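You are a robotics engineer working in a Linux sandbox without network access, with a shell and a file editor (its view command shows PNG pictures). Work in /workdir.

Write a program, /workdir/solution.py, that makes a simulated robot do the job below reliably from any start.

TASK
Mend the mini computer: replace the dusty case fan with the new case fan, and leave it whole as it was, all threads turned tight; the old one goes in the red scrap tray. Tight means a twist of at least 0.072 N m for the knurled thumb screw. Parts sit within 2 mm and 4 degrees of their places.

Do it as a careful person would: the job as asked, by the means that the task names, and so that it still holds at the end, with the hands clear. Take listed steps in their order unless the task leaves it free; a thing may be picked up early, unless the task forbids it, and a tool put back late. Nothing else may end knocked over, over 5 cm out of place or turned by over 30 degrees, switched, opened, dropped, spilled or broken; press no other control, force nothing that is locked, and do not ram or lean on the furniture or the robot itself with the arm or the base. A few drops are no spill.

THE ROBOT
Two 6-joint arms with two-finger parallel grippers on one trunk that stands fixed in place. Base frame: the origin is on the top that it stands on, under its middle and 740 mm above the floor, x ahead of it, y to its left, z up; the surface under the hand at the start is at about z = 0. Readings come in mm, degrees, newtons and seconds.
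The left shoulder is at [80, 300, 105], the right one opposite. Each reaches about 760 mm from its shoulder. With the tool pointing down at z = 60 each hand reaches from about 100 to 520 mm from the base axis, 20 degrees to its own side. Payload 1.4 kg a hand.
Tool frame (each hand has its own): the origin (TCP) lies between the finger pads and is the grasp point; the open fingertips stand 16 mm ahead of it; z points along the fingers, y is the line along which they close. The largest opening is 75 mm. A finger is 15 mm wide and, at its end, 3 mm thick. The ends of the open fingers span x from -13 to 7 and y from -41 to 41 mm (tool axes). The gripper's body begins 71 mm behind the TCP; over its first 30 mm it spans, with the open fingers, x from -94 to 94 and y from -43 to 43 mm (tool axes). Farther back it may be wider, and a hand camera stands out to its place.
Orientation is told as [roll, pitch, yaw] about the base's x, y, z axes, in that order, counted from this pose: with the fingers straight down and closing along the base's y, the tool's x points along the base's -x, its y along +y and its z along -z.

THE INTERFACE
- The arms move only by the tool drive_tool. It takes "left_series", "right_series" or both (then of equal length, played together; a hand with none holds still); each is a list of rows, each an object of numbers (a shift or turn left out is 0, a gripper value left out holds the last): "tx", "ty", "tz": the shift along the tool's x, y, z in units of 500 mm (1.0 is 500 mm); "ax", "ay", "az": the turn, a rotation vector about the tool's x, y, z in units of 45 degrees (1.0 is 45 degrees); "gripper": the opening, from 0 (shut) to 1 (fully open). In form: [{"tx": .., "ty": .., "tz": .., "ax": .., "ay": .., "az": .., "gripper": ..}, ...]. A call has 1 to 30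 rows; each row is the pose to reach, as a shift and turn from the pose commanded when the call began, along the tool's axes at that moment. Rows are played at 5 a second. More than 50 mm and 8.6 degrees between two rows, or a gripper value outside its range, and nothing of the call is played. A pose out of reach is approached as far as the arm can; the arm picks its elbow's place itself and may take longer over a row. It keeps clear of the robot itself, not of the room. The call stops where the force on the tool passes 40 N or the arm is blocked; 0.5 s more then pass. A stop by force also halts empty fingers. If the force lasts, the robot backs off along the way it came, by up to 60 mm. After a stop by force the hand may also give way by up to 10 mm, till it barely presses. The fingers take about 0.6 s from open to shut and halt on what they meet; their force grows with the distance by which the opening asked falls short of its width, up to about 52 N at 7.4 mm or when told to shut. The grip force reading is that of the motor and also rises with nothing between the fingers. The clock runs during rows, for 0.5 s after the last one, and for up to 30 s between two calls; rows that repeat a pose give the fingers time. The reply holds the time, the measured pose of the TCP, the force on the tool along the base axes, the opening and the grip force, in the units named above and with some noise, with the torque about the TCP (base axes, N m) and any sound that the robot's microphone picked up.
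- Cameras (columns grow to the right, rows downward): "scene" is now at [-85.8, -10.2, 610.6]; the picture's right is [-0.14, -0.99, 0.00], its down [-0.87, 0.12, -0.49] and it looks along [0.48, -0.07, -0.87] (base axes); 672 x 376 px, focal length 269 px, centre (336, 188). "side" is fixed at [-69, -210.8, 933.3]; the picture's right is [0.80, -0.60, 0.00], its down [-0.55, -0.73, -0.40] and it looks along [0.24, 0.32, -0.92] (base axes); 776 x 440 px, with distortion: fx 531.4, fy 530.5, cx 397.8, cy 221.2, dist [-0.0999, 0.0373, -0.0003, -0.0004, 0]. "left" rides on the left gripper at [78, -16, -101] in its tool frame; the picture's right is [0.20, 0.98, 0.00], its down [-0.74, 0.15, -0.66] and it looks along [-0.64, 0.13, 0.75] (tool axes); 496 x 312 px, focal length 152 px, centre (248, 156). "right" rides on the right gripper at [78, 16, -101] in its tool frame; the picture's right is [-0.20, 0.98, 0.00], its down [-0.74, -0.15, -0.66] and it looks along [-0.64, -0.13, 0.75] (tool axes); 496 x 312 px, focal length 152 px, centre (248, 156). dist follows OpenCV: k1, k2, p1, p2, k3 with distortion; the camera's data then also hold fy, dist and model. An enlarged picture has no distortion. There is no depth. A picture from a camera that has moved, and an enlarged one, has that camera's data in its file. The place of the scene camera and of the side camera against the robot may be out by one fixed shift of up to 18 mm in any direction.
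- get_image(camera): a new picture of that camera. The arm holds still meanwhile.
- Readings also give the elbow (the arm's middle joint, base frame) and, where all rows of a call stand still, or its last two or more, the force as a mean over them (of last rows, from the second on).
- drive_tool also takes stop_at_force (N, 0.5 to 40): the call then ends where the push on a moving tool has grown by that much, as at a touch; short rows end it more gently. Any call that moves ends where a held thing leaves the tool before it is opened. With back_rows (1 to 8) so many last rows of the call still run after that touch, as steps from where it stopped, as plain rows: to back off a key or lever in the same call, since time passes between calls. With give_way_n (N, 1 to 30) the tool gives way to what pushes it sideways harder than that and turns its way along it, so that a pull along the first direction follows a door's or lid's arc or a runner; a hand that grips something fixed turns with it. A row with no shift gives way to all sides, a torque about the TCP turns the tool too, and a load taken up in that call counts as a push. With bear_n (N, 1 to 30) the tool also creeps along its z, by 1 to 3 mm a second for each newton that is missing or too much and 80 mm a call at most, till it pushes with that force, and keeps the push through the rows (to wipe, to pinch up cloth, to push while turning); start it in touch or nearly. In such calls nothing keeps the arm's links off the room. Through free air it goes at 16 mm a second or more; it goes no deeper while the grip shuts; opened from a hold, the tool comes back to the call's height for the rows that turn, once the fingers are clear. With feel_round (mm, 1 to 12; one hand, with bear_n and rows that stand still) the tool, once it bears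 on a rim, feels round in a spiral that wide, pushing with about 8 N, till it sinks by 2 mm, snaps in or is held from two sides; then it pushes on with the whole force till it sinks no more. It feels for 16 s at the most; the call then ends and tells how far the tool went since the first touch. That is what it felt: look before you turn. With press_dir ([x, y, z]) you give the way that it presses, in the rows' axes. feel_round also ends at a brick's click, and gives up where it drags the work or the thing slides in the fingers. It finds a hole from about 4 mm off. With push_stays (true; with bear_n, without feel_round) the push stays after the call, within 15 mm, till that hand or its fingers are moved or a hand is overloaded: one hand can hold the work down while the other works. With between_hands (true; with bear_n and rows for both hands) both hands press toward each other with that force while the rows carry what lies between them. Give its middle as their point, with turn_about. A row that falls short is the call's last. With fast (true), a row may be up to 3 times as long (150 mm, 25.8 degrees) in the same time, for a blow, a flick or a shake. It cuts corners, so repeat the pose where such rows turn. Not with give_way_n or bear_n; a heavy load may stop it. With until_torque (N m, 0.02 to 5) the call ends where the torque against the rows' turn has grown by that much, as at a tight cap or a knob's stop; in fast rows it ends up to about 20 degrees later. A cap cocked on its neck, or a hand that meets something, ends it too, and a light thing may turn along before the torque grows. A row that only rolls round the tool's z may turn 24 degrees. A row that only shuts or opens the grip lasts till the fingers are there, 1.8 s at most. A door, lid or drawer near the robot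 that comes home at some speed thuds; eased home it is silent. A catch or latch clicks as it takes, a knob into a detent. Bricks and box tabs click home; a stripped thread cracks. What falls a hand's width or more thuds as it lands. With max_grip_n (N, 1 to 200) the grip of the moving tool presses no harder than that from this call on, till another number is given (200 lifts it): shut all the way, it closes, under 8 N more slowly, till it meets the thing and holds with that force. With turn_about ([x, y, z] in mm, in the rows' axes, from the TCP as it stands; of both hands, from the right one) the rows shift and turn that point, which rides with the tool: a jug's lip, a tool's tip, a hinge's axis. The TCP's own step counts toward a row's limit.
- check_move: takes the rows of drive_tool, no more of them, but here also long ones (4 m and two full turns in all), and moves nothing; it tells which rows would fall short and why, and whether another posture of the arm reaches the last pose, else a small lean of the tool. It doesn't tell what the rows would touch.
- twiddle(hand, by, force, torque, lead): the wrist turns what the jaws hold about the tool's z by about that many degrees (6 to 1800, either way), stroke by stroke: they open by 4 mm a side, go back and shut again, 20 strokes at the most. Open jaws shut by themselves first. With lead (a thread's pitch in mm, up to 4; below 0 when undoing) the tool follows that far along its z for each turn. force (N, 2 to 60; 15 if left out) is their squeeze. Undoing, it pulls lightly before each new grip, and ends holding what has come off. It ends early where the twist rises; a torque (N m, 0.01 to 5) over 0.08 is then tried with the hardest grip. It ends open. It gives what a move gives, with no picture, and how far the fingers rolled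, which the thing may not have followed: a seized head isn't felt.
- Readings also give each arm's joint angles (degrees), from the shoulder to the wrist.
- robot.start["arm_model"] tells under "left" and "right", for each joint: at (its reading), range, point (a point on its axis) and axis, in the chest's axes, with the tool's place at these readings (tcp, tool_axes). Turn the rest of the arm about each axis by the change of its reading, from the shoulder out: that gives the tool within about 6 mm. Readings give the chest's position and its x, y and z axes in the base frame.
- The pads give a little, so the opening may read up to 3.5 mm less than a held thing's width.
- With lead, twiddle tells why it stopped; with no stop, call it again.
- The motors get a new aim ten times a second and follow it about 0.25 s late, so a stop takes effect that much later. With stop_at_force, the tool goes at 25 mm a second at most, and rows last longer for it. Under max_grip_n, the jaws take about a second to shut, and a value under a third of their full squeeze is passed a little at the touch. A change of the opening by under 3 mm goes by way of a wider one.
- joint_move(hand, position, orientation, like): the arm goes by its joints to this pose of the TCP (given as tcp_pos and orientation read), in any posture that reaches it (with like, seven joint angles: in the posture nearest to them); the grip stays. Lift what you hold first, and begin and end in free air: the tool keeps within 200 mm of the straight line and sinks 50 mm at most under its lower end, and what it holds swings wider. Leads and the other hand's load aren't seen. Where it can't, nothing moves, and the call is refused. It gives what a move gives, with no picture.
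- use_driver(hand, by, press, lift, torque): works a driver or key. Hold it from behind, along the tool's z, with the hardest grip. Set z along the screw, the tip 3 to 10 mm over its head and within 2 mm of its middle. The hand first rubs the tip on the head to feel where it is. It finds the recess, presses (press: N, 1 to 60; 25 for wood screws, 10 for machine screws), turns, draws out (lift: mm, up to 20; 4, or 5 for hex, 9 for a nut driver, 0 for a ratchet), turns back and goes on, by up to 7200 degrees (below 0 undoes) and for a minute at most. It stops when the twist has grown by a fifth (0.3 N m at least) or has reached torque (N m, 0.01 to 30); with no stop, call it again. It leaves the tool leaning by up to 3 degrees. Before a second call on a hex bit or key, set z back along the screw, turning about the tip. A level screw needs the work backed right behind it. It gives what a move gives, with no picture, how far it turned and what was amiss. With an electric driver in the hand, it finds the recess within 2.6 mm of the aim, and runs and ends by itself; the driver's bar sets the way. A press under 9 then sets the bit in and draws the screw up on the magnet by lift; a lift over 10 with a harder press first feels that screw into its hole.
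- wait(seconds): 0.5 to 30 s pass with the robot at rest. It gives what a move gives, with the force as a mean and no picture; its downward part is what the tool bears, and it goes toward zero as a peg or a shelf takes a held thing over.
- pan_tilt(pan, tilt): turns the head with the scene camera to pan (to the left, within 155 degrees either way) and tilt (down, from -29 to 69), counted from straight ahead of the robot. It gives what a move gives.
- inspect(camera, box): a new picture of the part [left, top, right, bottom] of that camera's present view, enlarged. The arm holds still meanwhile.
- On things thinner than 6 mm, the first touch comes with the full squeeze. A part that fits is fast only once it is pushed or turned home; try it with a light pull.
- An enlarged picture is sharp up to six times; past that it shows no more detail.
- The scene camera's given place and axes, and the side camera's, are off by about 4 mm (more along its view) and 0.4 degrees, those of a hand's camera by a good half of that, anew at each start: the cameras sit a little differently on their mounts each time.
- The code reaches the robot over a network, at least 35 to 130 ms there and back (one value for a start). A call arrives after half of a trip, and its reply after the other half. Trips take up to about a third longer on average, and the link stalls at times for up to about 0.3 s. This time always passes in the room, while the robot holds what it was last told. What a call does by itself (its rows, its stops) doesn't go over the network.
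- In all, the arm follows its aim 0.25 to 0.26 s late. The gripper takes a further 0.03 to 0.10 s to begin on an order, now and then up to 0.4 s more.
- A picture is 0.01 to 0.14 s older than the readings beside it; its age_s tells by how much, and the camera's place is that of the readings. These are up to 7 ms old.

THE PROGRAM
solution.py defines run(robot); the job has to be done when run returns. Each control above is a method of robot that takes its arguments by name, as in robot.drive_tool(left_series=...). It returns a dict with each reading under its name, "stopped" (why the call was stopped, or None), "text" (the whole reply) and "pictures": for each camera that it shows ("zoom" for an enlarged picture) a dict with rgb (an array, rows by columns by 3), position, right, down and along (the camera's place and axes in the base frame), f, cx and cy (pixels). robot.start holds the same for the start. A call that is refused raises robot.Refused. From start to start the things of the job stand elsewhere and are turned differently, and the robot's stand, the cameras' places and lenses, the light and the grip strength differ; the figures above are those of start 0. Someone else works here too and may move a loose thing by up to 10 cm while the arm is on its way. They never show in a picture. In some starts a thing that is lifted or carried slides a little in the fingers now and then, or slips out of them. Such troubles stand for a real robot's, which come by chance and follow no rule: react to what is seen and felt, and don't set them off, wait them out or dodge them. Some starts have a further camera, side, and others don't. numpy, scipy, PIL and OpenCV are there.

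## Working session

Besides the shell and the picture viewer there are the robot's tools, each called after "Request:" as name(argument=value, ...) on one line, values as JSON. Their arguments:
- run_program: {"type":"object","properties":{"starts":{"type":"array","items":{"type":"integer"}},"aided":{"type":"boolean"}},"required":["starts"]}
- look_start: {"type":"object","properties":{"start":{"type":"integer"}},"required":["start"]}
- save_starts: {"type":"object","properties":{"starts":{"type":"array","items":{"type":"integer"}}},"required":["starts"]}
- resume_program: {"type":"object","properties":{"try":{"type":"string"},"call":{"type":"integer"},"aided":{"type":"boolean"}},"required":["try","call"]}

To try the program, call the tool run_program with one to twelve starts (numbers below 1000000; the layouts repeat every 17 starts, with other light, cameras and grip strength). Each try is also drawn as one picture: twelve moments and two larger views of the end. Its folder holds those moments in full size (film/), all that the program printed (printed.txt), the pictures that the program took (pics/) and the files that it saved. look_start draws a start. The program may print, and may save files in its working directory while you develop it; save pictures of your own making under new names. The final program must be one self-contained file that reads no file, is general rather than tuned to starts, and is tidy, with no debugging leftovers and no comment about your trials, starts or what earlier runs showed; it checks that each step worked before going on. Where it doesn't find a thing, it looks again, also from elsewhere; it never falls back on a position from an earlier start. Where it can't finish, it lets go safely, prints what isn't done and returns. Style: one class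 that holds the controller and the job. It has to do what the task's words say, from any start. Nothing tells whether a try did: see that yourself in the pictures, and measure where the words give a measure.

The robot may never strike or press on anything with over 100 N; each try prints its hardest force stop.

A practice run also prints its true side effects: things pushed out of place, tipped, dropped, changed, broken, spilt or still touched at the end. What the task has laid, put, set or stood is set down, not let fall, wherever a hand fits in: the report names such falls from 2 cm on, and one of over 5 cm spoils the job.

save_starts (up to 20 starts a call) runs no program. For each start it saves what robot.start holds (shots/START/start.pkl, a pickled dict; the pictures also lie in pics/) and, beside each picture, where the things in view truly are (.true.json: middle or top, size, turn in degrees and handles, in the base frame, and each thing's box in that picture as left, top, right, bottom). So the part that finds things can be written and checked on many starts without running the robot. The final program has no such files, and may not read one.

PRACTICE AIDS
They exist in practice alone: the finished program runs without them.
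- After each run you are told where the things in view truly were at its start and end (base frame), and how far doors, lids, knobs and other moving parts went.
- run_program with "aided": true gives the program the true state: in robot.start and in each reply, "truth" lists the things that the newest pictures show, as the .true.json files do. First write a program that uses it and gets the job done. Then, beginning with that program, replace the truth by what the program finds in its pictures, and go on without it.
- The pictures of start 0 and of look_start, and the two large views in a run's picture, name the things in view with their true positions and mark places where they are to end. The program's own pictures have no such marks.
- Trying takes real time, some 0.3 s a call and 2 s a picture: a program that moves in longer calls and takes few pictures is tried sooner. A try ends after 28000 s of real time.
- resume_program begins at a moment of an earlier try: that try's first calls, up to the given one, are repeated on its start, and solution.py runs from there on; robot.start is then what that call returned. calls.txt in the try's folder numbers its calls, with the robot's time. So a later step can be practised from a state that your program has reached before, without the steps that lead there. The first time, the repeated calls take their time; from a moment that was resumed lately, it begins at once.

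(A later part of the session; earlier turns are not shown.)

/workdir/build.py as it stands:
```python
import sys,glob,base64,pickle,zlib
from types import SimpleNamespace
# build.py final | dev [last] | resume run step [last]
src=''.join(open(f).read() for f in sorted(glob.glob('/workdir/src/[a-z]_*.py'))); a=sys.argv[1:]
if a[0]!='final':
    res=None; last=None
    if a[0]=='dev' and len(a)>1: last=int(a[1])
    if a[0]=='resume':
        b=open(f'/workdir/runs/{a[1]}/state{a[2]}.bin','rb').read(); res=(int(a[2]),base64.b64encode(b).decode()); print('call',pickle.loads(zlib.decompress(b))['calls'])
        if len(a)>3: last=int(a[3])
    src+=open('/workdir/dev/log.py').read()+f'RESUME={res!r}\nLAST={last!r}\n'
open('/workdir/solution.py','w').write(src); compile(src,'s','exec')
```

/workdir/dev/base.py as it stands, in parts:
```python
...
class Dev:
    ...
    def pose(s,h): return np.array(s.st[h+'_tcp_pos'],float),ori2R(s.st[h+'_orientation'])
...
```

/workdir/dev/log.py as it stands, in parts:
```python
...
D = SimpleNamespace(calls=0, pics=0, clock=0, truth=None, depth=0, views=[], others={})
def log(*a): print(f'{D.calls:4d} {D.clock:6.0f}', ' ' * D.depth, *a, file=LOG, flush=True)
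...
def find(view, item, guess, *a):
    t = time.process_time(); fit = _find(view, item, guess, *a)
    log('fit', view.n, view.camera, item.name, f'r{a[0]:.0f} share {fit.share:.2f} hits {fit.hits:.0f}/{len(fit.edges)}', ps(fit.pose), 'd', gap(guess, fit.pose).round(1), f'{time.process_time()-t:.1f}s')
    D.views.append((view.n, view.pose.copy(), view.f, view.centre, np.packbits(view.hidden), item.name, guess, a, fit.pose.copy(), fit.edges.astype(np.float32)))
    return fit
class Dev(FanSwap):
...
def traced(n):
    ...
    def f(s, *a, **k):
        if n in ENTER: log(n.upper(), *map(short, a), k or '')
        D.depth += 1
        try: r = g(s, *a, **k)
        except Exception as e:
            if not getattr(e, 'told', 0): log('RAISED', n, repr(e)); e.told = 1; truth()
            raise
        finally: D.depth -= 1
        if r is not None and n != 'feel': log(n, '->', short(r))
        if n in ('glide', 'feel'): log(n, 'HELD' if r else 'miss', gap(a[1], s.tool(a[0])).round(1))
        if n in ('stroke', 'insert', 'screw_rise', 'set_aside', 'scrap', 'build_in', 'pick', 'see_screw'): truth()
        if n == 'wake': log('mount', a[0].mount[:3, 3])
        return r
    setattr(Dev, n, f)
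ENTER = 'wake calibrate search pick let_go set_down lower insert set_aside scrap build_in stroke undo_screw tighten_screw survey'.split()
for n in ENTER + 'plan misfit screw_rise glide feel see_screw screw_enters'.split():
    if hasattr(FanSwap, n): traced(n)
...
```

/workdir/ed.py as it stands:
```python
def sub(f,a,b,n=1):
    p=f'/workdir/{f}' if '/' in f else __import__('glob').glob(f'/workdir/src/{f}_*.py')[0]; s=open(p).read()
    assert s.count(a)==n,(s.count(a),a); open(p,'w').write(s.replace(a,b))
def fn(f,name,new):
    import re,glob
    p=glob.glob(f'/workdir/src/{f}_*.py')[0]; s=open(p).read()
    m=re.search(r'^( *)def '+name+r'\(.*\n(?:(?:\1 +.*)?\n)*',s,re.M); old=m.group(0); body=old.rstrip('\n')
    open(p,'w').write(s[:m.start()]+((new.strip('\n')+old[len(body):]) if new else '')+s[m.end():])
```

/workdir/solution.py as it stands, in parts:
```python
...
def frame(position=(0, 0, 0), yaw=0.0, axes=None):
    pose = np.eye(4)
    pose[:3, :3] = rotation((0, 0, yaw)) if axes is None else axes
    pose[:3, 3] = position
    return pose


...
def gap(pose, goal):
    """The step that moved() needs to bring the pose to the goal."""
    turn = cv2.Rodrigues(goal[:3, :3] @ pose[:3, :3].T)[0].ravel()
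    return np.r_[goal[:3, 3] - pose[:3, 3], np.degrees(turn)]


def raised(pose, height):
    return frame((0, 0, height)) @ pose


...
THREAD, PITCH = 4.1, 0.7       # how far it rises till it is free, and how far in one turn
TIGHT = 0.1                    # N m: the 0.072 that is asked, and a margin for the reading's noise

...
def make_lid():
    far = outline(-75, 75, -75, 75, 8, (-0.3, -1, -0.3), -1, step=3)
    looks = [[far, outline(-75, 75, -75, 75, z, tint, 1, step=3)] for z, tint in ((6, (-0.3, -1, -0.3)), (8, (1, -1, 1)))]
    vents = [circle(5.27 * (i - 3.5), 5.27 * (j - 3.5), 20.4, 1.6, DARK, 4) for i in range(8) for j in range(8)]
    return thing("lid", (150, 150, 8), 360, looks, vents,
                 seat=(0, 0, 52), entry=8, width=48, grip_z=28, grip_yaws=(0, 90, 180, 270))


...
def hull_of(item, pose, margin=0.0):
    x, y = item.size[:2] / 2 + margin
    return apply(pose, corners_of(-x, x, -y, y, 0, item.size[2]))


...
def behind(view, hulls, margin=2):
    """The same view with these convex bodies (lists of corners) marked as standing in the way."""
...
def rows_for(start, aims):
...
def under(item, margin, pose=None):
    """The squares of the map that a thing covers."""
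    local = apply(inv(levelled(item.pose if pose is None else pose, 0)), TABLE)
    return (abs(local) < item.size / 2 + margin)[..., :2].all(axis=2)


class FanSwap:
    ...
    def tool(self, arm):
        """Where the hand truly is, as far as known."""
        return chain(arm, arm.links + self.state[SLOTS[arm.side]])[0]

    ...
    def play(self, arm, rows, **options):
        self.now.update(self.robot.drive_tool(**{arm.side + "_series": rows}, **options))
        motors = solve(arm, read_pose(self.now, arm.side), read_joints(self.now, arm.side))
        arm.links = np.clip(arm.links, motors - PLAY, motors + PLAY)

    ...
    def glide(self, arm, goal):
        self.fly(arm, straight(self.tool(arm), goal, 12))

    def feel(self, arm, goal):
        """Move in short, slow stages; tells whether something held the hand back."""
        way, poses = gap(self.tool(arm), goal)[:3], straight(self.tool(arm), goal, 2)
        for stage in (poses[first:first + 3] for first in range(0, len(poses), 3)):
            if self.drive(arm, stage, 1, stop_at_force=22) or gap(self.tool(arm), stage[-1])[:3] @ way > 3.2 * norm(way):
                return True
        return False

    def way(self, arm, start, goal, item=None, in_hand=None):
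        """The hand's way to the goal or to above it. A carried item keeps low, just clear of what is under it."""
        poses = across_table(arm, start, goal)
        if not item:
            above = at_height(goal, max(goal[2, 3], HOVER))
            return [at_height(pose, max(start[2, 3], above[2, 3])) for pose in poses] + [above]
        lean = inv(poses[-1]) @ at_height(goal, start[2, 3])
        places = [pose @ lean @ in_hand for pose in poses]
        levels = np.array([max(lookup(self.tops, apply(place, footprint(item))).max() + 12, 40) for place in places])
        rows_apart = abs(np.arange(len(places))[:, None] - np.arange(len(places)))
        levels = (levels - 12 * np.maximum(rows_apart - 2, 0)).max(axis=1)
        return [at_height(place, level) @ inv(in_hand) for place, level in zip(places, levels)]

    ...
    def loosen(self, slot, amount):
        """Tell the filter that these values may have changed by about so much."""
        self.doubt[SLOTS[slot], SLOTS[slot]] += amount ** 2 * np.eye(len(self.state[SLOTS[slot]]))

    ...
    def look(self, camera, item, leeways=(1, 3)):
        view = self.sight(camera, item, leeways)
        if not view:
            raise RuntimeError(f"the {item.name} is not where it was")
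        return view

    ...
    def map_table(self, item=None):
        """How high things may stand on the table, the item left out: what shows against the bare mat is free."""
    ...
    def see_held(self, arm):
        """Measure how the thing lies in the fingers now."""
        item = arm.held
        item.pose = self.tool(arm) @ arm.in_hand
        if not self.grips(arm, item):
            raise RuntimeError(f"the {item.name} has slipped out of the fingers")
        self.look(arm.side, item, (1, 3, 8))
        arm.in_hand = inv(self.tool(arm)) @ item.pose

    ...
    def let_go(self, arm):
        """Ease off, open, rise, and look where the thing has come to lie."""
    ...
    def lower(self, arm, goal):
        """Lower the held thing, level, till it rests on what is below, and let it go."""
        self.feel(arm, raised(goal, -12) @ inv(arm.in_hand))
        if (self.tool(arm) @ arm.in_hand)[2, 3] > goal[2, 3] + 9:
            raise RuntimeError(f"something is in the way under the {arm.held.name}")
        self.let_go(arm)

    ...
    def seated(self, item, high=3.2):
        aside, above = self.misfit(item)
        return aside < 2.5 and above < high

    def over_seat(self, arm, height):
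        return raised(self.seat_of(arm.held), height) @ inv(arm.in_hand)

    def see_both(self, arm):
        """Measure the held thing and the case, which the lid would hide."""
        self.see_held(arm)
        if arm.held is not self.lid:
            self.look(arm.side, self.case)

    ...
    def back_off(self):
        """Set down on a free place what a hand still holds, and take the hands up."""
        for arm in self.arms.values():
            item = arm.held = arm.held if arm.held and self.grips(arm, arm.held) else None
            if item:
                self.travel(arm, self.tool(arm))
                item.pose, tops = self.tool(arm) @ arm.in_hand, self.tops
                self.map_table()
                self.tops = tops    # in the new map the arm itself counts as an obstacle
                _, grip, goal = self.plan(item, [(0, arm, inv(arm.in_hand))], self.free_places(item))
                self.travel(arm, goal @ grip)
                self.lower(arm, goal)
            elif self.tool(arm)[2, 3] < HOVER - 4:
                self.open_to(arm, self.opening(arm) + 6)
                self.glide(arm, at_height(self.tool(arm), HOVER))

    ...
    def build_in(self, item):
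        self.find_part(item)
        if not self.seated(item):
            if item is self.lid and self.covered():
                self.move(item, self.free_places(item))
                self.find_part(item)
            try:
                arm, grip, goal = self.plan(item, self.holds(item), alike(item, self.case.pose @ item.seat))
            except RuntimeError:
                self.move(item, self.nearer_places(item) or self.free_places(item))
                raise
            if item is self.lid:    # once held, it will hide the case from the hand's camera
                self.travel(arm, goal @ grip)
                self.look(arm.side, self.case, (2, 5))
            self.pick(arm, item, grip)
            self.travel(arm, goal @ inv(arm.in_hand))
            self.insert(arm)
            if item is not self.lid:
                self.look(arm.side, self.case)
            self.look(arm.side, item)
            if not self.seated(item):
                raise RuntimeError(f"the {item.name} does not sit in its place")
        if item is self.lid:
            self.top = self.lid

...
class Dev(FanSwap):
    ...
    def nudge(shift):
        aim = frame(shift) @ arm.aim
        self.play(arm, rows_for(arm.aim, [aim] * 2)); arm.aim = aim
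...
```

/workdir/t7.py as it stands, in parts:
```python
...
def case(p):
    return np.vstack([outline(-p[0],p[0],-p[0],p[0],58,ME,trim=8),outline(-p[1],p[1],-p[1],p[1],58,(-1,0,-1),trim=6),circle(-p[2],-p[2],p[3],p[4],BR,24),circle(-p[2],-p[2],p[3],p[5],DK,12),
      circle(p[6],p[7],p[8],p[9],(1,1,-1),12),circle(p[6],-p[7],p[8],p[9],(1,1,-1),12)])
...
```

```bash
cd /workdir && grep EXP runs/028_start9/log.txt | sed -E 's/ +/ /g; s/\.0,/,/g; s/.*EXP//; s/d \[0. 0. 0.\]//; s/[][(),]//g' | cut -c1-150
```

```text
 --- 0 0 hole -0.58 -0.79 -0.  hang -0.61 0.12 0.95
 est  0.62 -0.05 14.36 off 1.42 0.08  266 30 77.0 1 207 -29 78.0 1
 est  0.62 -0.05 14.36 off  1.13 -0.19  266 30 77.0 1 207 -29 78.0 1
 est  0.45 -0.28 13.15 off  1.25 -0.23  266 30 76.0 1 207 -29 77.0 1
 est -0.19 -1.13 11.38 off  0.51 -1.05  266 29 74.0 1 206 -30 75.0 1
 est -0.68 -0.95 10.58 off  0.26 -1.23  265 29 73.0 1 206 -30 74.0 1
 est -0.14 -0.05 9.47 off  1.27 -0.34  266 30 72.0 1 207 -30 74.0 1
 est -0.36 -0.17 8.85 off  0.89 -0.35 d  0.04 -0.04 -0.11 266 30 72.0 1 207 -30 73.0 1
 est -1.41 0.01 8.56 off  0.12 -0.18 d 0.01 0.08 0.13 265 30 71.0 1 206 -29 72.0 1
 est -1.76 0.29 7.92 off -0.62 -0.13 d  0.05 -0.14 -0.24 264 30 70.0 1 205 -29 71.0 1
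 est -1.36 0.84 7.23 off -0.28 0.49 d  0.08 -0.21 -0.34 265 31 69.0 1 206 -29 70.0 1
 est -1.73 0.73 6.04 off 0.02 0.33 d  0.26 -0.14 -0.3  265 31 69.0 1 206 -29 70.0 1
 est -1.79 0.65 4.63 off  0.61 -0.01 d  0.68 -0.58 -0.28 264 31 67.0 1 206 -29 68.0 1
 --- 0 0 hole -0.58 -0.8 -0.  hang -0.6 -0.21 1.16
 est  0. 0.43 14.74 off  0.87 -0.16  266 30 78.0 1 207 -29 79.0 1
 est  0.27 0.81 14.55 off 1.22 0.25  266 31 78.0 0 207 -29 78.0 0
 est -0.59 -0.34 11.88 off  0.34 -0.74  266 30 74.0 1 206 -30 76.0 1
 est -0.45 -0.01 11.1  off  0.53 -0.54  266 30 74.0 1 206 -30 75.0 1
 est -0.28 0.22 9.73 off  0.75 -0.28  266 30 73.0 0 206 -30 73.0 0
 est -0.59 0.39 9.58 off  0.84 -0.25  266 30 73.0 0 206 -30 74.0 0
 est -0.49 0.53 9.67 off  0.84 -0.16  266 30 73.0 0 206 -29 74.0 0
 est -0.42 0.62 9.73 off  0.83 -0.11  266 30 73.0 0 206 -29 74.0 0
 est  0.47 2.9 11.57 off 1.72 2.23  267 33 75.0 0 207 -27 75.0 0
 est -2.06 -0.1 9.49 off -0.66 -0.81  264 30 72.0 1 205 -30 73.0 1
 est -2.05 -0.07 9.34 off -0.64 -0.82  264 30 72.0 1 205 -30 73.0 1
 est -2.04 -0.04 9.35 off -0.62 -0.77  264 30 72.0 1 205 -30 73.0 1
 est -1.88 0.18 9.5  off -0.27 -0.32  265 30 73.0 1 205 -30 74.0 1
 est -1.86 0.2 9.44 off -0.19 -0.26  265 30 73.0 1 205 -30 74.0 1
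 est -1.35 1.02 9.32 off 0.17 0.47  265 31 73.0 0 206 -29 73.0 0
 est -1.52 1.02 7.93 off 0.07 0.45 d  0.04 -0.21 -0.34 265 31 71.0 0 206 -29 72.0 0
 est -2.11 0.21 5.99 off  0.07 -0.09 d  0.97 0.24 -0.26 264 30 69.0 1 206 -29 70.0 1
 --- 0.9 0 hole -0.58 -0.8 -0.  hang  0.33 -0.1 1.14
 est  0.35 1.1 15.61 off 1.87 0.84  266 31 78.0 1 208 -28 79.0 1
 est -0.26 0.26 13.9  off 1.61 0.05  266 30 77.0 1 207 -29 78.0 1
 est -0.45 0.21 13.09 off  1.38 -0.11  266 30 76.0 1 207 -29 77.0 1
 est -0.68 -0.1 12.2  off  1.26 -0.28  265 30 75.0 1 207 -30 76.0 1
 est -1. -0.53 10.61 off  1.04 -0.59  265 30 73.0 1 207 -30 74.0 1
 est -0.71 -0.15 10.  off  1.33 -0.22  265 30 73.0 1 207 -29 74.0 1
 est -0.77 -0.15 8.43 off  0.94 -0.46 d -0.05 -0.03 -0.07 265 30 71.0 1 207 -30 72.0 1
 est -0.37 0.25 7.78 off 1.42 0.01 d  0.01 -0.16 -0.31 266 30 71.0 1 207 -29 71.0 1
 est -0.26 0.4 6.9  off 1.78 0.1  d  0. -0.13 -0.2  266 30 70.0 0 207 -29 71.0 0
 est -0.2 0.47 6.86 off 1.8 0.1 d -0.16 -0.33 -0.01 266 31 70.0 0 207 -29 71.0 0
 est -0.51 0.05 5.03 off -3.63 -0.57 d nan nan nan 265 30 68.0 1 205 -29 71.0 17
 --- -0.9 0 hole -0.58 -0.79 -0.  hang -0.22 0.04 0.96
 est -0.05 0.66 14.66 off 0.99 0.67  266 31 77.0 1 207 -29 78.0 1
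 est -1.43 -1.19 13.19 off -0.16 -0.91  265 29 76.0 1 206 -30 77.0 1
 est -0.96 -0.47 13.06 off -0. -0.41  265 30 76.0 1 206 -30 76.0 1
 est -1.2 -0.8 11.69 off -0.08 -0.77  265 29 75.0 1 206 -30 76.0 1
 est -0.97 -0.48 11.19 off  0.1 -0.36  265 30 74.0 0 206 -30 75.0 0
 est -1. -0.53 9.67 off -0.19 -0.4   265 29 72.0 1 206 -30 73.0 1
 est -1.33 -0.35 8.69 off -0.25 -0.59 d -0. -0.13 -0.19 265 29 71.0 1 206 -30 72.0 1
 est -0.84 0.93 9.2  off 1.02 0.76  266 31 73.0 0 207 -29 73.0 0
 est -1.95 0.27 8.78 off -0.32 0.13 d  0.01 -0.03 -0.03 264 30 72.0 0 205 -29 72.0 0
 est -3.4 -0.31 7.91 off -1.55 -0.47 d 0.01 0.01 0.03 263 30 71.0 1 204 -30 72.0 1
 est -3.52 -0.42 7.31 off -1.86 -0.8  d  0.14 -0.52 -0.25 263 30 70.0 1 204 -30 71.0 0
 est -3.98 -0.8 6.51 off -1.39 -1.04 d  0.61 -0.14 0.25 262 29 69.0 1 204 -30 71.0 0
 est -4.37 -0.71 6.21 off -1.25 -1.07 d  0.72 -0.04 0.62 262 29 69.0 1 204 -30 71.0 0
 est -4.77 -0.44 5.49 off -6.77 -2.23 d -3.6 -1.68 -0.49 261 30 68.0 1 201 -30 71.0 15
 --- 0 0.9 hole -0.58 -0.79 -0.  hang -0.77 -0.33 1.17
 est  0.4 0.57 16.57 off  1.17 -0.15  266 31 79.0 1 207 -29 80.0 1
 est  0.06 0.9 14.63 off 1.04 0.33  266 31 77.0 1 207 -29 79.0 1
 est -0.86 0.28 12.67 off  0.35 -0.25  265 30 75.0 1 206 -29 76.0 1
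 est -1.06 1.21 12.19 off 0.01 0.58  265 31 75.0 1 206 -29 76.0 1
 est -1.04 1.24 12.17 off 0.02 0.68  265 31 75.0 1 206 -29 76.0 1
 est -1.12 1.22 10.88 off -0.38 0.67  265 31 73.0 1 206 -29 74.0 1
 est -0.78 1.67 9.58 off 0.08 1.07  265 32 72.0 1 206 -28 73.0 1
 est -0.7 1.79 7.85 off 0.34 1.2  d  0.06 -0.06 -0.18 265 32 71.0 1 206 -28 72.0 1
 est -0.38 2.05 7.66 off 0.59 1.53 d -0. 0.04 -0.  266 32 71.0 1 206 -28 71.0 1
 est -0.75 1.55 6.53 off 0.8 1.2 d 0.25 0.16 0.81 265 32 69.0 1 206 -28 71.0 1
 est -0.56 2. 5.15 off 1.49 1.06 d  0.16 -0.08 1.82 265 32 68.0 1 206 -28 71.0 1
 --- 0 -0.9 hole -0.58 -0.8 -0.  hang -0.9 -0.08 1.18
 est -0.32 -0.62 13.27 off  0.43 -0.96  266 30 76.0 1 206 -30 77.0 1
 est -0.17 -0.37 13.44 off  0.08 -0.98  266 29 76.0 1 206 -30 77.0 1
 est -0.13 -0.31 12.84 off  0.39 -0.52  266 30 75.0 1 206 -30 76.0 1
 est -0.01 -0.15 11.83 off  0.3 -0.49  266 30 74.0 1 206 -30 75.0 1
 est -0.32 -0.43 10.21 off  0.35 -0.56  266 30 73.0 1 206 -30 74.0 1
 est -0.33 -0.36 8.49 off  0.62 -0.42 d  0.03 -0.24 -0.39 266 30 71.0 1 206 -30 72.0 1
 est -1. -1.27 7.62 off -0.37 -1.44 d -0.01 -0.17 -0.28 265 29 70.0 1 205 -31 71.0 1
 est -0.94 -1.19 6.92 off -0.01 0.62 d 0.21 3.14 1.39 265 29 69.0 1 206 -29 71.0 6
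 --- 0 0 hole -0.58 -0.8 -0.  hang -0.83 1.03 0.89
 est  0.4 -0.03 14.79 off 0.88 0.87  266 30 78.0 1 206 -28 79.0 1
 est -0.02 -0.34 14.09 off 0.38 0.62  266 30 77.0 1 206 -29 78.0 1
 est -0.42 -0.86 13.04 off 0.12 0.1   265 29 76.0 1 206 -29 77.0 1
 est -0.31 -0.71 12.31 off 0.18 0.21  265 29 75.0 1 206 -29 76.0 1
 est -0.21 -0.57 10.99 off 0.06 0.46  266 30 73.0 1 206 -29 74.0 1
 est -0.98 -1.62 8.74 off -0.51 -0.61 d  0.03 -0.09 -0.13 265 29 72.0 1 205 -30 73.0 1
 est -1.05 -1.42 8.69 off -0.4 -0.59 d -0.02 0.01 0.02 265 29 72.0 1 205 -30 73.0 1
 est -0.26 -0.2 9.43 off 0.63 0.67  266 30 73.0 0 206 -29 73.0 0
 est -0.13 -0.02 9.55 off 0.67 0.79  266 30 73.0 0 206 -29 74.0 0
 est -0.3 -0.26 9.39 off 0.15 0.29  265 29 73.0 0 206 -29 73.0 0
 est -1.06 -1.22 8.06 off -0.66 -0.47 d  0.06 -0.07 -0.08 265 28 70.0 1 205 -30 71.0 0
 est -1.36 -1.63 7.67 off -0.82 -0.79 d 0. 0.16 0.24 265 28 70.0 1 205 -30 71.0 1
 est -1.37 -1.64 6.68 off  2.67 -1.02 d  4.29 -4.07 -4.61 265 28 69.0 1 207 -30 71.0 8
 --- 0 0 hole -0.58 -0.8 -0.  hang 0.01 1.15 0.95
 est -0.51 0.5 15.25 off 1.07 1.55  265 31 78.0 1 207 -28 79.0 1
 est -0.76 -0.18 13.94 off 0.6 0.87  265 30 76.0 1 206 -28 77.0 1
 est -1.07 -0.6 11.95 off 0.57 0.62  265 30 75.0 1 206 -29 76.0 1
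 est -1.17 -1.1 10.97 off 0.46 0.04  265 29 74.0 1 206 -29 75.0 1
 est -1.04 -0.93 10.37 off 0.61 0.14  265 29 73.0 1 206 -29 74.0 1
 est -1.01 -0.88 10.14 off 0.56 0.23  265 29 73.0 0 206 -29 74.0 0
 est -1.31 -1.3 9.48 off  0.22 -0.21  265 29 72.0 1 206 -30 73.0 1
 est -1.31 -1.29 8.99 off  0.3 -0.15 d  0.01 -0.07 -0.17 265 29 72.0 1 206 -29 73.0 1
 est -1.34 -1.33 7.38 off  0.4 -0.3 d  0.02 -0.02 -0.1  265 29 70.0 1 206 -30 71.0 1
 est -1.53 -1.59 7.15 off  0.13 -0.47 d  0.03 -0.09 -0.17 265 29 70.0 1 206 -30 71.0 1
 est -1.16 -1.08 5.24 off  0.44 -0.12 d  0.3 -0.21 -0.29 265 29 68.0 0 206 -29 69.0 0
 --- 0 -2.5 hole -0.62 -0.86 -0.  hang 0.26 1.26 1.2 
 est  0.47 0.77 16.  off 2.08 1.58  266 31 79.0 0 208 -28 80.0 0
 est -0.9 -0.92 12.44 off  0.83 -0.06  265 29 75.0 1 206 -29 76.0 1
 est -1.5 -1.73 11.37 off -0.01 -0.99  264 28 73.0 1 206 -30 75.0 1
 est -2.04 -2.47 9.68 off -0.32 -1.39  264 28 72.0 1 205 -31 73.0 1
 est -2.59 -3.21 9.3  off -0.73 -2.04  264 27 72.0 1 205 -31 73.0 1
 est -2.1 -2.55 9.73 off -0.58 -1.68  264 27 72.0 1 205 -31 73.0 1
 est -1.76 -2.88 9.68 off -0.03 -1.86  264 27 72.0 1 206 -31 73.0 1
 est -1.98 -3.3 9.56 off -0.32 -2.39  264 26 72.0 1 205 -32 73.0 1
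 est -2.21 -3.61 9.48 off -0.4 -2.49  264 26 72.0 1 205 -32 73.0 1
 est -2.39 -4.07 8.12 off -0.32 -2.94 d  0.03 -0.17 -0.3  264 26 70.0 1 206 -32 72.0 1
 est -2.03 -3.58 7.87 off -0.08 -2.49 d  0.06 -0.12 -0.24 265 26 70.0 1 206 -32 71.0 1
 est -2.34 -3.96 5.61 off  0.01 -9.67 d nan nan nan 264 26 68.0 1 206 -35 71.0 16
 est -2.23 -3.82 5.59 off nan nan  265 26 68.0 1 206 -35 71.0 18
 est -2.21 -3.93 4.67 off nan nan  264 26 68.0 1 206 -35 71.0 21
 est -2.24 -3.98 4.38 off nan nan  264 26 68.0 1 206 -35 71.0 21
 est -2.25 -3.97 4.27 off nan nan  264 26 68.0 1 206 -35 71.0 21
 est -2.34 -4.16 2.39 off  1.05 -9.86 d nan nan nan 264 26 66.0 2 206 -35 71.0 22
 lifted 0.08 1.76 3.29 266 30 75.0 2 207 -28 78.0 2
 rock 0 264 33 118.0 13 206 -25 105.0 13
 rock 60 264 33 119.0 14 206 -26 126.0 14
 rock 120 265 34 118.0 7 206 -23 123.0 7
 rock 180 264 30 117.0 8 205 -28 118.0 8
 rock 240 267 28 117.0 16 208 -31 114.0 16
 rock 300 268 30 118.0 14 211 -28 100.0 14
 rock 360 267 33 120.0 13 208 -24 106.0 13
 --- 0 0 hole -0.62 -0.9 -0.  hang 0.16 1.11 0.75
 est  0.51 0.78 13.7  off 2.03 1.8   266 31 77.0 1 208 -28 78.0 1
 est -0.69 -0.29 12.85 off 0.86 0.67  265 29 76.0 1 207 -29 76.0 1
 est -0.9 -0.26 11.91 off 0.84 0.69  265 29 75.0 1 207 -29 76.0 1
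 est -1.35 -0.86 11.  off 0.52 0.26  265 29 74.0 1 206 -29 75.0 1
 est -1.46 -0.88 10.1  off 0.29 0.15  265 29 73.0 0 206 -29 74.0 0
 est -2.08 -1.39 8.33 off -0.26 -0.28 d -0.04 0.14 0.24 265 28 71.0 1 205 -30 72.0 1
 est -1.83 -1.05 8.16 off -0.02 0.02 d -0.06 0.08 0.16 265 28 71.0 0 206 -30 71.0 0
 est -1.9 -1.11 6.35 off  0.11 -0.07 d  0.12 -0.03 -0.04 265 28 69.0 0 206 -30 70.0 0
 est -1.92 -1.09 5.09 off  0.41 -0.14 d 0.57 0.07 0.1  265 28 68.0 0 206 -30 69.0 0
```

```bash
cd /workdir && cat > e1.py <<'E'
from ed import *
fn('e','see_screw','')
fn('e','screw_enters','')
fn('e','insert','''
    def push_home(self, arm, shift):
        """Lower the held thing the last way into its seat; tells whether it got there."""
        self.feel(arm, self.over_seat(arm, -3) @ shift)
        self.loosen("case", 1)
        self.see_both(arm)
        return self.seated(arm.held, 2 + arm.held.entry / 5)

    def insert(self, arm):
        """Line the held thing up just above its pins and lower it; where it catches, lift it and try a little aside."""
        item = arm.held
        self.see_both(arm)
        self.glide(arm, self.over_seat(arm, item.entry + 8))
        for aside in ((0, 0), (0.8, 0), (-0.8, 0), (0, 0.7), (0, -0.7), (1.4, 0), (-1.4, 0)):
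            shift = frame((*aside, 0))
            for tolerance in np.arange(0.5, 1.2, 0.07):
                self.see_both(arm)
                goal = self.over_seat(arm, item.entry + 3) @ shift
                if norm(gap(self.tool(arm), goal) * (1, 1, 0.2, 0.3, 0.3, 1)) < tolerance:
                    break
                self.glide(arm, goal)
            if self.push_home(arm, shift):
                return self.let_go(arm)
            self.feel(arm, self.over_seat(arm, item.entry + 3))
        raise RuntimeError(f"the {item.name} does not go into its seat")

    def hanging_screw(self, arm):
        """Where the thumb screw should be that rides in the held lid."""
        return self.tool(arm) @ arm.in_hand @ inv(self.lid.seat) @ raised(self.screw.seat, LOOSE)

    def offset(self, camera, item, pose, height=0.01, hulls=()):
        """How far a camera that looks at the screw's corner sees a thing from this pose; not a number if it doesn't."""
        view = behind(self.view(camera, hull_of(self.screw, raised(self.case.pose @ self.screw.seat, 8), 25)), hulls)
        fit = find(view, item, pose, 8, 0, height, 0.01)
        return gap(pose, fit.pose)[:3] * (1 if fit.share > 0.5 else np.nan)

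    def steer_screw(self, arm, hole):
        """Lower the lid bit by bit with the screw over its hole; tells whether the screw went in or was pushed up."""
        hanging = self.offset(arm.side, self.screw, self.hanging_screw(arm), 3)
        for _ in range(20):
            screw = self.hanging_screw(arm)
            pushed = self.offset(arm.side, self.screw, screw, 3) - hanging
            x, y, z = screw[:3, 3] + self.offset("scene", self.screw, screw) - hole
            if not (pushed[2] < 1.1 and norm(pushed) < 2.5 and np.isfinite(z)):
                return False
            if z < 5.8:
                break
            self.nudge(arm, (-0.5 * x, -0.5 * y, -1.2))
        return True

    def close_lid(self, arm):
        """Put the lid on. The screw in it has to meet its hole within a millimetre, or it would topple out."""
        for _ in range(6):
            self.glide(arm, self.over_seat(arm, 55))
            self.see_held(arm)
            aside = self.offset("scene", self.case, self.case.pose, hulls=[hull_of(self.lid, self.lid.pose)])
            if np.isnan(aside).any():
                raise RuntimeError("the thumb screw's hole is not where it was")
            for height in (22, 15):
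                self.glide(arm, self.over_seat(arm, height))
                self.see_held(arm)
            if self.steer_screw(arm, (self.case.pose @ self.screw.seat)[:3, 3] + aside):
                self.case.pose[:2, 3] += gap(self.case.pose @ self.screw.seat, self.hanging_screw(arm))[:2]
                if self.push_home(arm, frame()):
                    return self.let_go(arm)
            self.feel(arm, self.over_seat(arm, 12))
        raise RuntimeError("the lid does not go on")
''')
sub('e','''    def way(self, arm, start''','''    def nudge(self, arm, shift):
        """Shift the command a little, with each joint's lead left as it is: the steadiest way to creep on."""
        rows, arm.aim = rows_for(arm.aim, [frame(shift) @ arm.aim] * 2), frame(shift) @ arm.aim
        self.play(arm, rows)

    def way(self, arm, start''')
sub('e','''            self.insert(arm)
            if item is not self.lid:
                self.look(arm.side, self.case)
''','''            if item is self.lid:
                self.close_lid(arm)
            else:
                self.insert(arm)
                self.look(arm.side, self.case)
''')
sub('b','''TIGHT = 0.1 ''','''LOOSE = 0.9                    # how much higher it sits in the lid when it only hangs there
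TIGHT = 0.1 ''')
sub('b',"grip_z=28, grip_yaws=(0, 90, 180, 270))","grip_z=28, grip_yaws=(0, 90))")
sub('e','''            raise RuntimeError(f"something is in the way under the {arm.held.name}")''','''            for heights in (self.heights, self.tops):
                heights[under(arm.held, 30, goal)] += 30
            raise RuntimeError(f"something is in the way under the {arm.held.name}")''')
sub('e','''                item.pose, tops = self.tool(arm) @ arm.in_hand, self.tops
                self.map_table()
                self.tops = tops    # in the new map the arm itself counts as an obstacle
''','''                item.pose = self.tool(arm) @ arm.in_hand
''')
sub('dev/log.py',"feel see_screw screw_enters","feel steer_screw nudge")
sub('dev/log.py',"'pick', 'see_screw'","'pick', 'steer_screw', 'close_lid'")
sub('dev/log.py',"lower insert","lower insert close_lid nudge")
sub('dev/log.py',"feel steer_screw nudge","feel steer_screw")
E
python3 e1.py; cat > dev/exp_screw.py <<'E'

_steer = Dev.steer_screw; N = [0]
def steer_screw(self, arm, hole):
    N[0] += 1
    def T(): return [(t['centre'], t['tilt']) for t in D.truth if 'thumb' in t['name'] or 'r lid' in t['name']]
    r = _steer(self, arm, hole); log('EXP', r, T())
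    return r and N[0] > 4
Dev.steer_screw = steer_screw
E
python3 build.py resume 024_start13 9 10 && cat dev/exp_screw.py >> solution.py
```

```text
call 564
```

```bash
cd /workdir && cat > e1.py <<'E'
from ed import *
fn('e','steer_screw','''
    def steer_screw(self, arm, aside):
        """Lower the lid bit by bit with the screw over its hole; tells whether the screw went in or was pushed up."""
        hanging = self.offset(arm.side, self.screw, self.hanging_screw(arm), 3)
        for _ in range(20):
            screw = self.hanging_screw(arm)
            reckoned = gap(self.case.pose @ self.screw.seat, screw)[:3]
            x, y, z = reckoned + self.offset("scene", self.screw, screw) - aside
            pushed = self.offset(arm.side, self.screw, screw, 3) - hanging
            if not (pushed[2] < 1.1 and norm(pushed) < 2.5 and np.isfinite(z)):
                return False
            if z < 5.8:
                break
            self.nudge(arm, (-0.5 * x, -0.5 * y, -1.2))
        self.case.pose[:2, 3] += (reckoned + hanging + pushed)[:2]    # the hole is where the screw stands now
        return True
''')
sub('e','''            if self.steer_screw(arm, (self.case.pose @ self.screw.seat)[:3, 3] + aside):
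                self.case.pose[:2, 3] += gap(self.case.pose @ self.screw.seat, self.hanging_screw(arm))[:2]
                if self.push_home(arm, frame()):
                    return self.let_go(arm)
''','''            if self.steer_screw(arm, aside) and self.push_home(arm, frame()):
                return self.let_go(arm)
''')
E
python3 e1.py; python3 build.py resume 024_start13 9 10 && cat dev/exp_screw.py >> solution.py
```

```text
call 564
```

Request:
resume_program(try="024_start13", call=564, aided=true)

```text
start 13: the program ran to its end; ended at 1117 s after 321 calls; force stops 0; side effects: none; picture: runs/029_start13/film.png
truly, at the start (base frame, mm): new case fan middle [108.0, 90.0, 5.0], turned -23.0 degrees; mini computer lid middle [265.0, -70.0, 63.0], turned -90.0 degrees; knurled thumb screw middle [206.0, -129.0, 63.0], turned -90.0 degrees; scrap top [240.0, -270.0, 4.0], turned -90.0 degrees; green cross screwdriver middle [381.0, 285.0, 70.0], turned -90.0 degrees; screwdriver foot middle [380.0, 285.0, 20.0], turned -90.0 degrees; red scrap tray middle [240.0, -270.0, 15.0], turned -90.0 degrees; netbook blower middle [288.0, 280.0, 4.0], turned -90.0 degrees; flat netbook battery middle [290.0, 392.0, 17.0], turned 0.0 degrees; screw rail middle [200.0, 265.0, 9.0], turned -90.0 degrees; mini computer middle [265.0, -70.0, 29.0], turned -90.0 degrees; leaflet middle [467.0, -61.0, 133.0], turned -91.0 degrees; leaflet middle [539.0, 600.0, 133.0], turned -90.0 degrees; blue netbook middle [285.0, 600.0, 13.0], turned -90.0 degrees; nickel contact plate middle [167.0, -690.0, 15.0], turned -90.0 degrees
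truly, at the end (base frame, mm): new case fan middle [243.0, -58.0, 25.0], turned 0.0 degrees; mini computer lid middle [265.0, -71.0, 63.0], turned -90.0 degrees; knurled thumb screw middle [206.0, -129.0, 67.0], turned -107.0 degrees; dusty case fan middle [240.0, -269.0, 9.0], turned -90.0 degrees; scrap top [240.0, -270.0, 4.0], turned -90.0 degrees; mini computer middle [265.0, -70.0, 29.0], turned -90.0 degrees; red scrap tray middle [240.0, -270.0, 15.0], turned -90.0 degrees; leaflet middle [469.0, 81.0, 133.0], turned -99.0 degrees; blue netbook middle [285.0, 600.0, 13.0], turned -90.0 degrees; flat netbook battery middle [290.0, 392.0, 17.0], turned 0.0 degrees; battery rest middle [290.0, 385.0, 6.0], turned 0.0 degrees; screw rail middle [200.0, 265.0, 9.0], turned -90.0 degrees; netbook blower middle [288.0, 280.0, 4.0], turned -90.0 degrees; green cross screwdriver middle [377.0, 304.0, 70.0], turned -80.0 degrees; screwdriver foot middle [378.0, 304.0, 20.0], turned -80.0 degrees; leaflet middle [539.0, 600.0, 133.0], turned -90.0 degrees
Trouble: the lid does not go on.
Done.
```

```bash
cd /workdir && ./L 029_start13/ | grep "EXP\|NUDGE\|misfit\|RAISED\|scene computer" | sed -E 's/ +/ /g; s/\.0,/,/g; s/^ ?[0-9]+ [0-9]+ NUDGE right//' | tr '\n' ' ' | sed 's/EXP/\nEXP/g' | cut -c1-500; ./L 029_start13/ | grep "fit.*thumb" | awk '{print $5,$10}' | sort | awk '{if(!($1 in m)||$2<m[$1])m[$1]=$2}END{for(k in m)print k,m[k]}'
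```

```text
 568 844 fit 568 scene computer r9 share 0.97 hits 409/420 (259.9,-68.5,-0.2 y0.5 t0.3) d [1. -1.2 -0.5 -0.3 0.1 -0.3] 0.3s  570 844 misfit -> [400.05,54.26]  597 886 fit 597 scene computer r8 share 0.97 hits 125/420 (260.4,-69.2,-0.8 y0.3 t0.3) d [-0.4 -0.1 0. 0. 0. -0.1] 0.2s  [-0.19,-0.47,-1.20]   [-0.30,-0.45,-1.20]   [0.06,-0.06,-1.20]   [-0.06,0.07,-1.20]   [-0.03,0.14,-1.20]   [-0.03,0.32,-1.20]   [-0.35,0.13,-1.20]   [0.13,0.03,-1.20]   [-0.04,-0.04,-1.20]   631 904 
EXP True [([266,-71,66.0],1),([206,-129,67.0],0)]  636 909 fit 636 scene computer r8 share 0.97 hits 122/420 (260.4,-69.3,-0.8 y0.4 t0.3) d [-0.4 8.5 0. 0. -0. -0.] 0.2s  [-0.33,3.32,-1.20]   [-0.90,2.79,-1.20]   [-0.76,2.14,-1.20]   [-0.67,1.23,-1.20]   [-0.29,0.43,-1.20]   658 921 
EXP False [([266,-71,73.0],1),([207,-130,73.0],1)]  663 926 fit 663 scene computer r8 share 0.96 hits 122/420 (260.4,-69.3,-0.8 y0.4 t0.3) d [-0.4 8.5 0. 0. -0. -0.] 0.2s  [-0.12,3.60,-1.20]   [0.09,2.54,-1.20]   [-0.29,1.62,-1.20]   [-0.14,0.77,-1.20]   [-0.06,0.30,-1.20]   [-0.45,-0.02,-1.20]   [-0.17,0.11,-1.20]   [-0.10,0.19,-1.20]   [-0.05,-0.03,-1.20]   697 944 
EXP True [([265,-71,66.0],1),([206,-129,67.0],0)]  702 949 fit 702 scene computer r8 share 0.97 hits 120/420 (260.4,-69.3,-0.8 y0.4 t0.3) d [-0.1 8.9 0. 0. -0. -0.] 0.3s  [-0.04,3.64,-1.20]   [-0.31,3.21,-1.20]   [-0.28,2.33,-1.20]   [-0.28,1.02,-1.20]   [-0.30,0.41,-1.20]   [-0.82,-0.32,-1.20]   727 962 
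EXP False [([266,-71,69.0],0),([206,-131,71.0],11)]  732 968 fit 732 scene computer r8 share 0.97 hits 120/420 (260.4,-69.3,-0.8 y0.4 t0.3) d [-0.1 8.9 0. 0. -0. -0.] 0.2s  [-0.07,3.72,-1.20]   [-0.17,2.80,-1.20]   [-0.26,1.45,-1.20]   748 977 
EXP False [([266,-73,72.0],0),([207,-131,73.0],0)]  753 982 fit 753 scene computer r8 share 0.97 hits 122/420 (260.4,-69.3,-0.8 y0.4 t0.3) d [-0.1 8.9 0. 0. -0. -0.] 0.2s  [0.16,3.53,-1.20]   [0.37,2.42,-1.20]   [-0.07,1.39,-1.20]   [0.17,0.58,-1.20]   [-0.23,0.17,-1.20]   [-0.48,-0.00,-1.20]   [-0.38,-0.08,-1.20]   781 996 
EXP False [([266,-72,68.0],0),([204,-130,71.0],16)]  783 1000 RAISED close_lid RuntimeError('the lid does not go on')  817 1050 fit 817 scene computer r9 share 0.93 hits 393/420 (259.9,-68.9,-0.1 y0.6 t0.2) d [-0.6 9.3 0.6 0.2 0.1 0.1] 0.3s  819 1050 misfit -> [407.69,54.44]  847 1093 fit 847 scene computer r8 share 0.96 hits 130/420 (259.5,-68.5,0.4 y0.5 t0.3) d [-0.8 0.4 -0. -0. -0. 0.1] 0.3s  [-0.53,-0.28,-1.20]   [-0.35,0.14,-1.20]   [-0.30,0.12,-1.20]   [-0.27,0.03,-1.20]   [-0.38,-0.09,-1.
EXP True [([265,-71,67.0],1),([206,-129,67.0],0)]  881 1112 misfit -> [0.65,1.30]  885 1117 misfit -> [0.49,0.48] 
scene 0.50
right 0.56
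```

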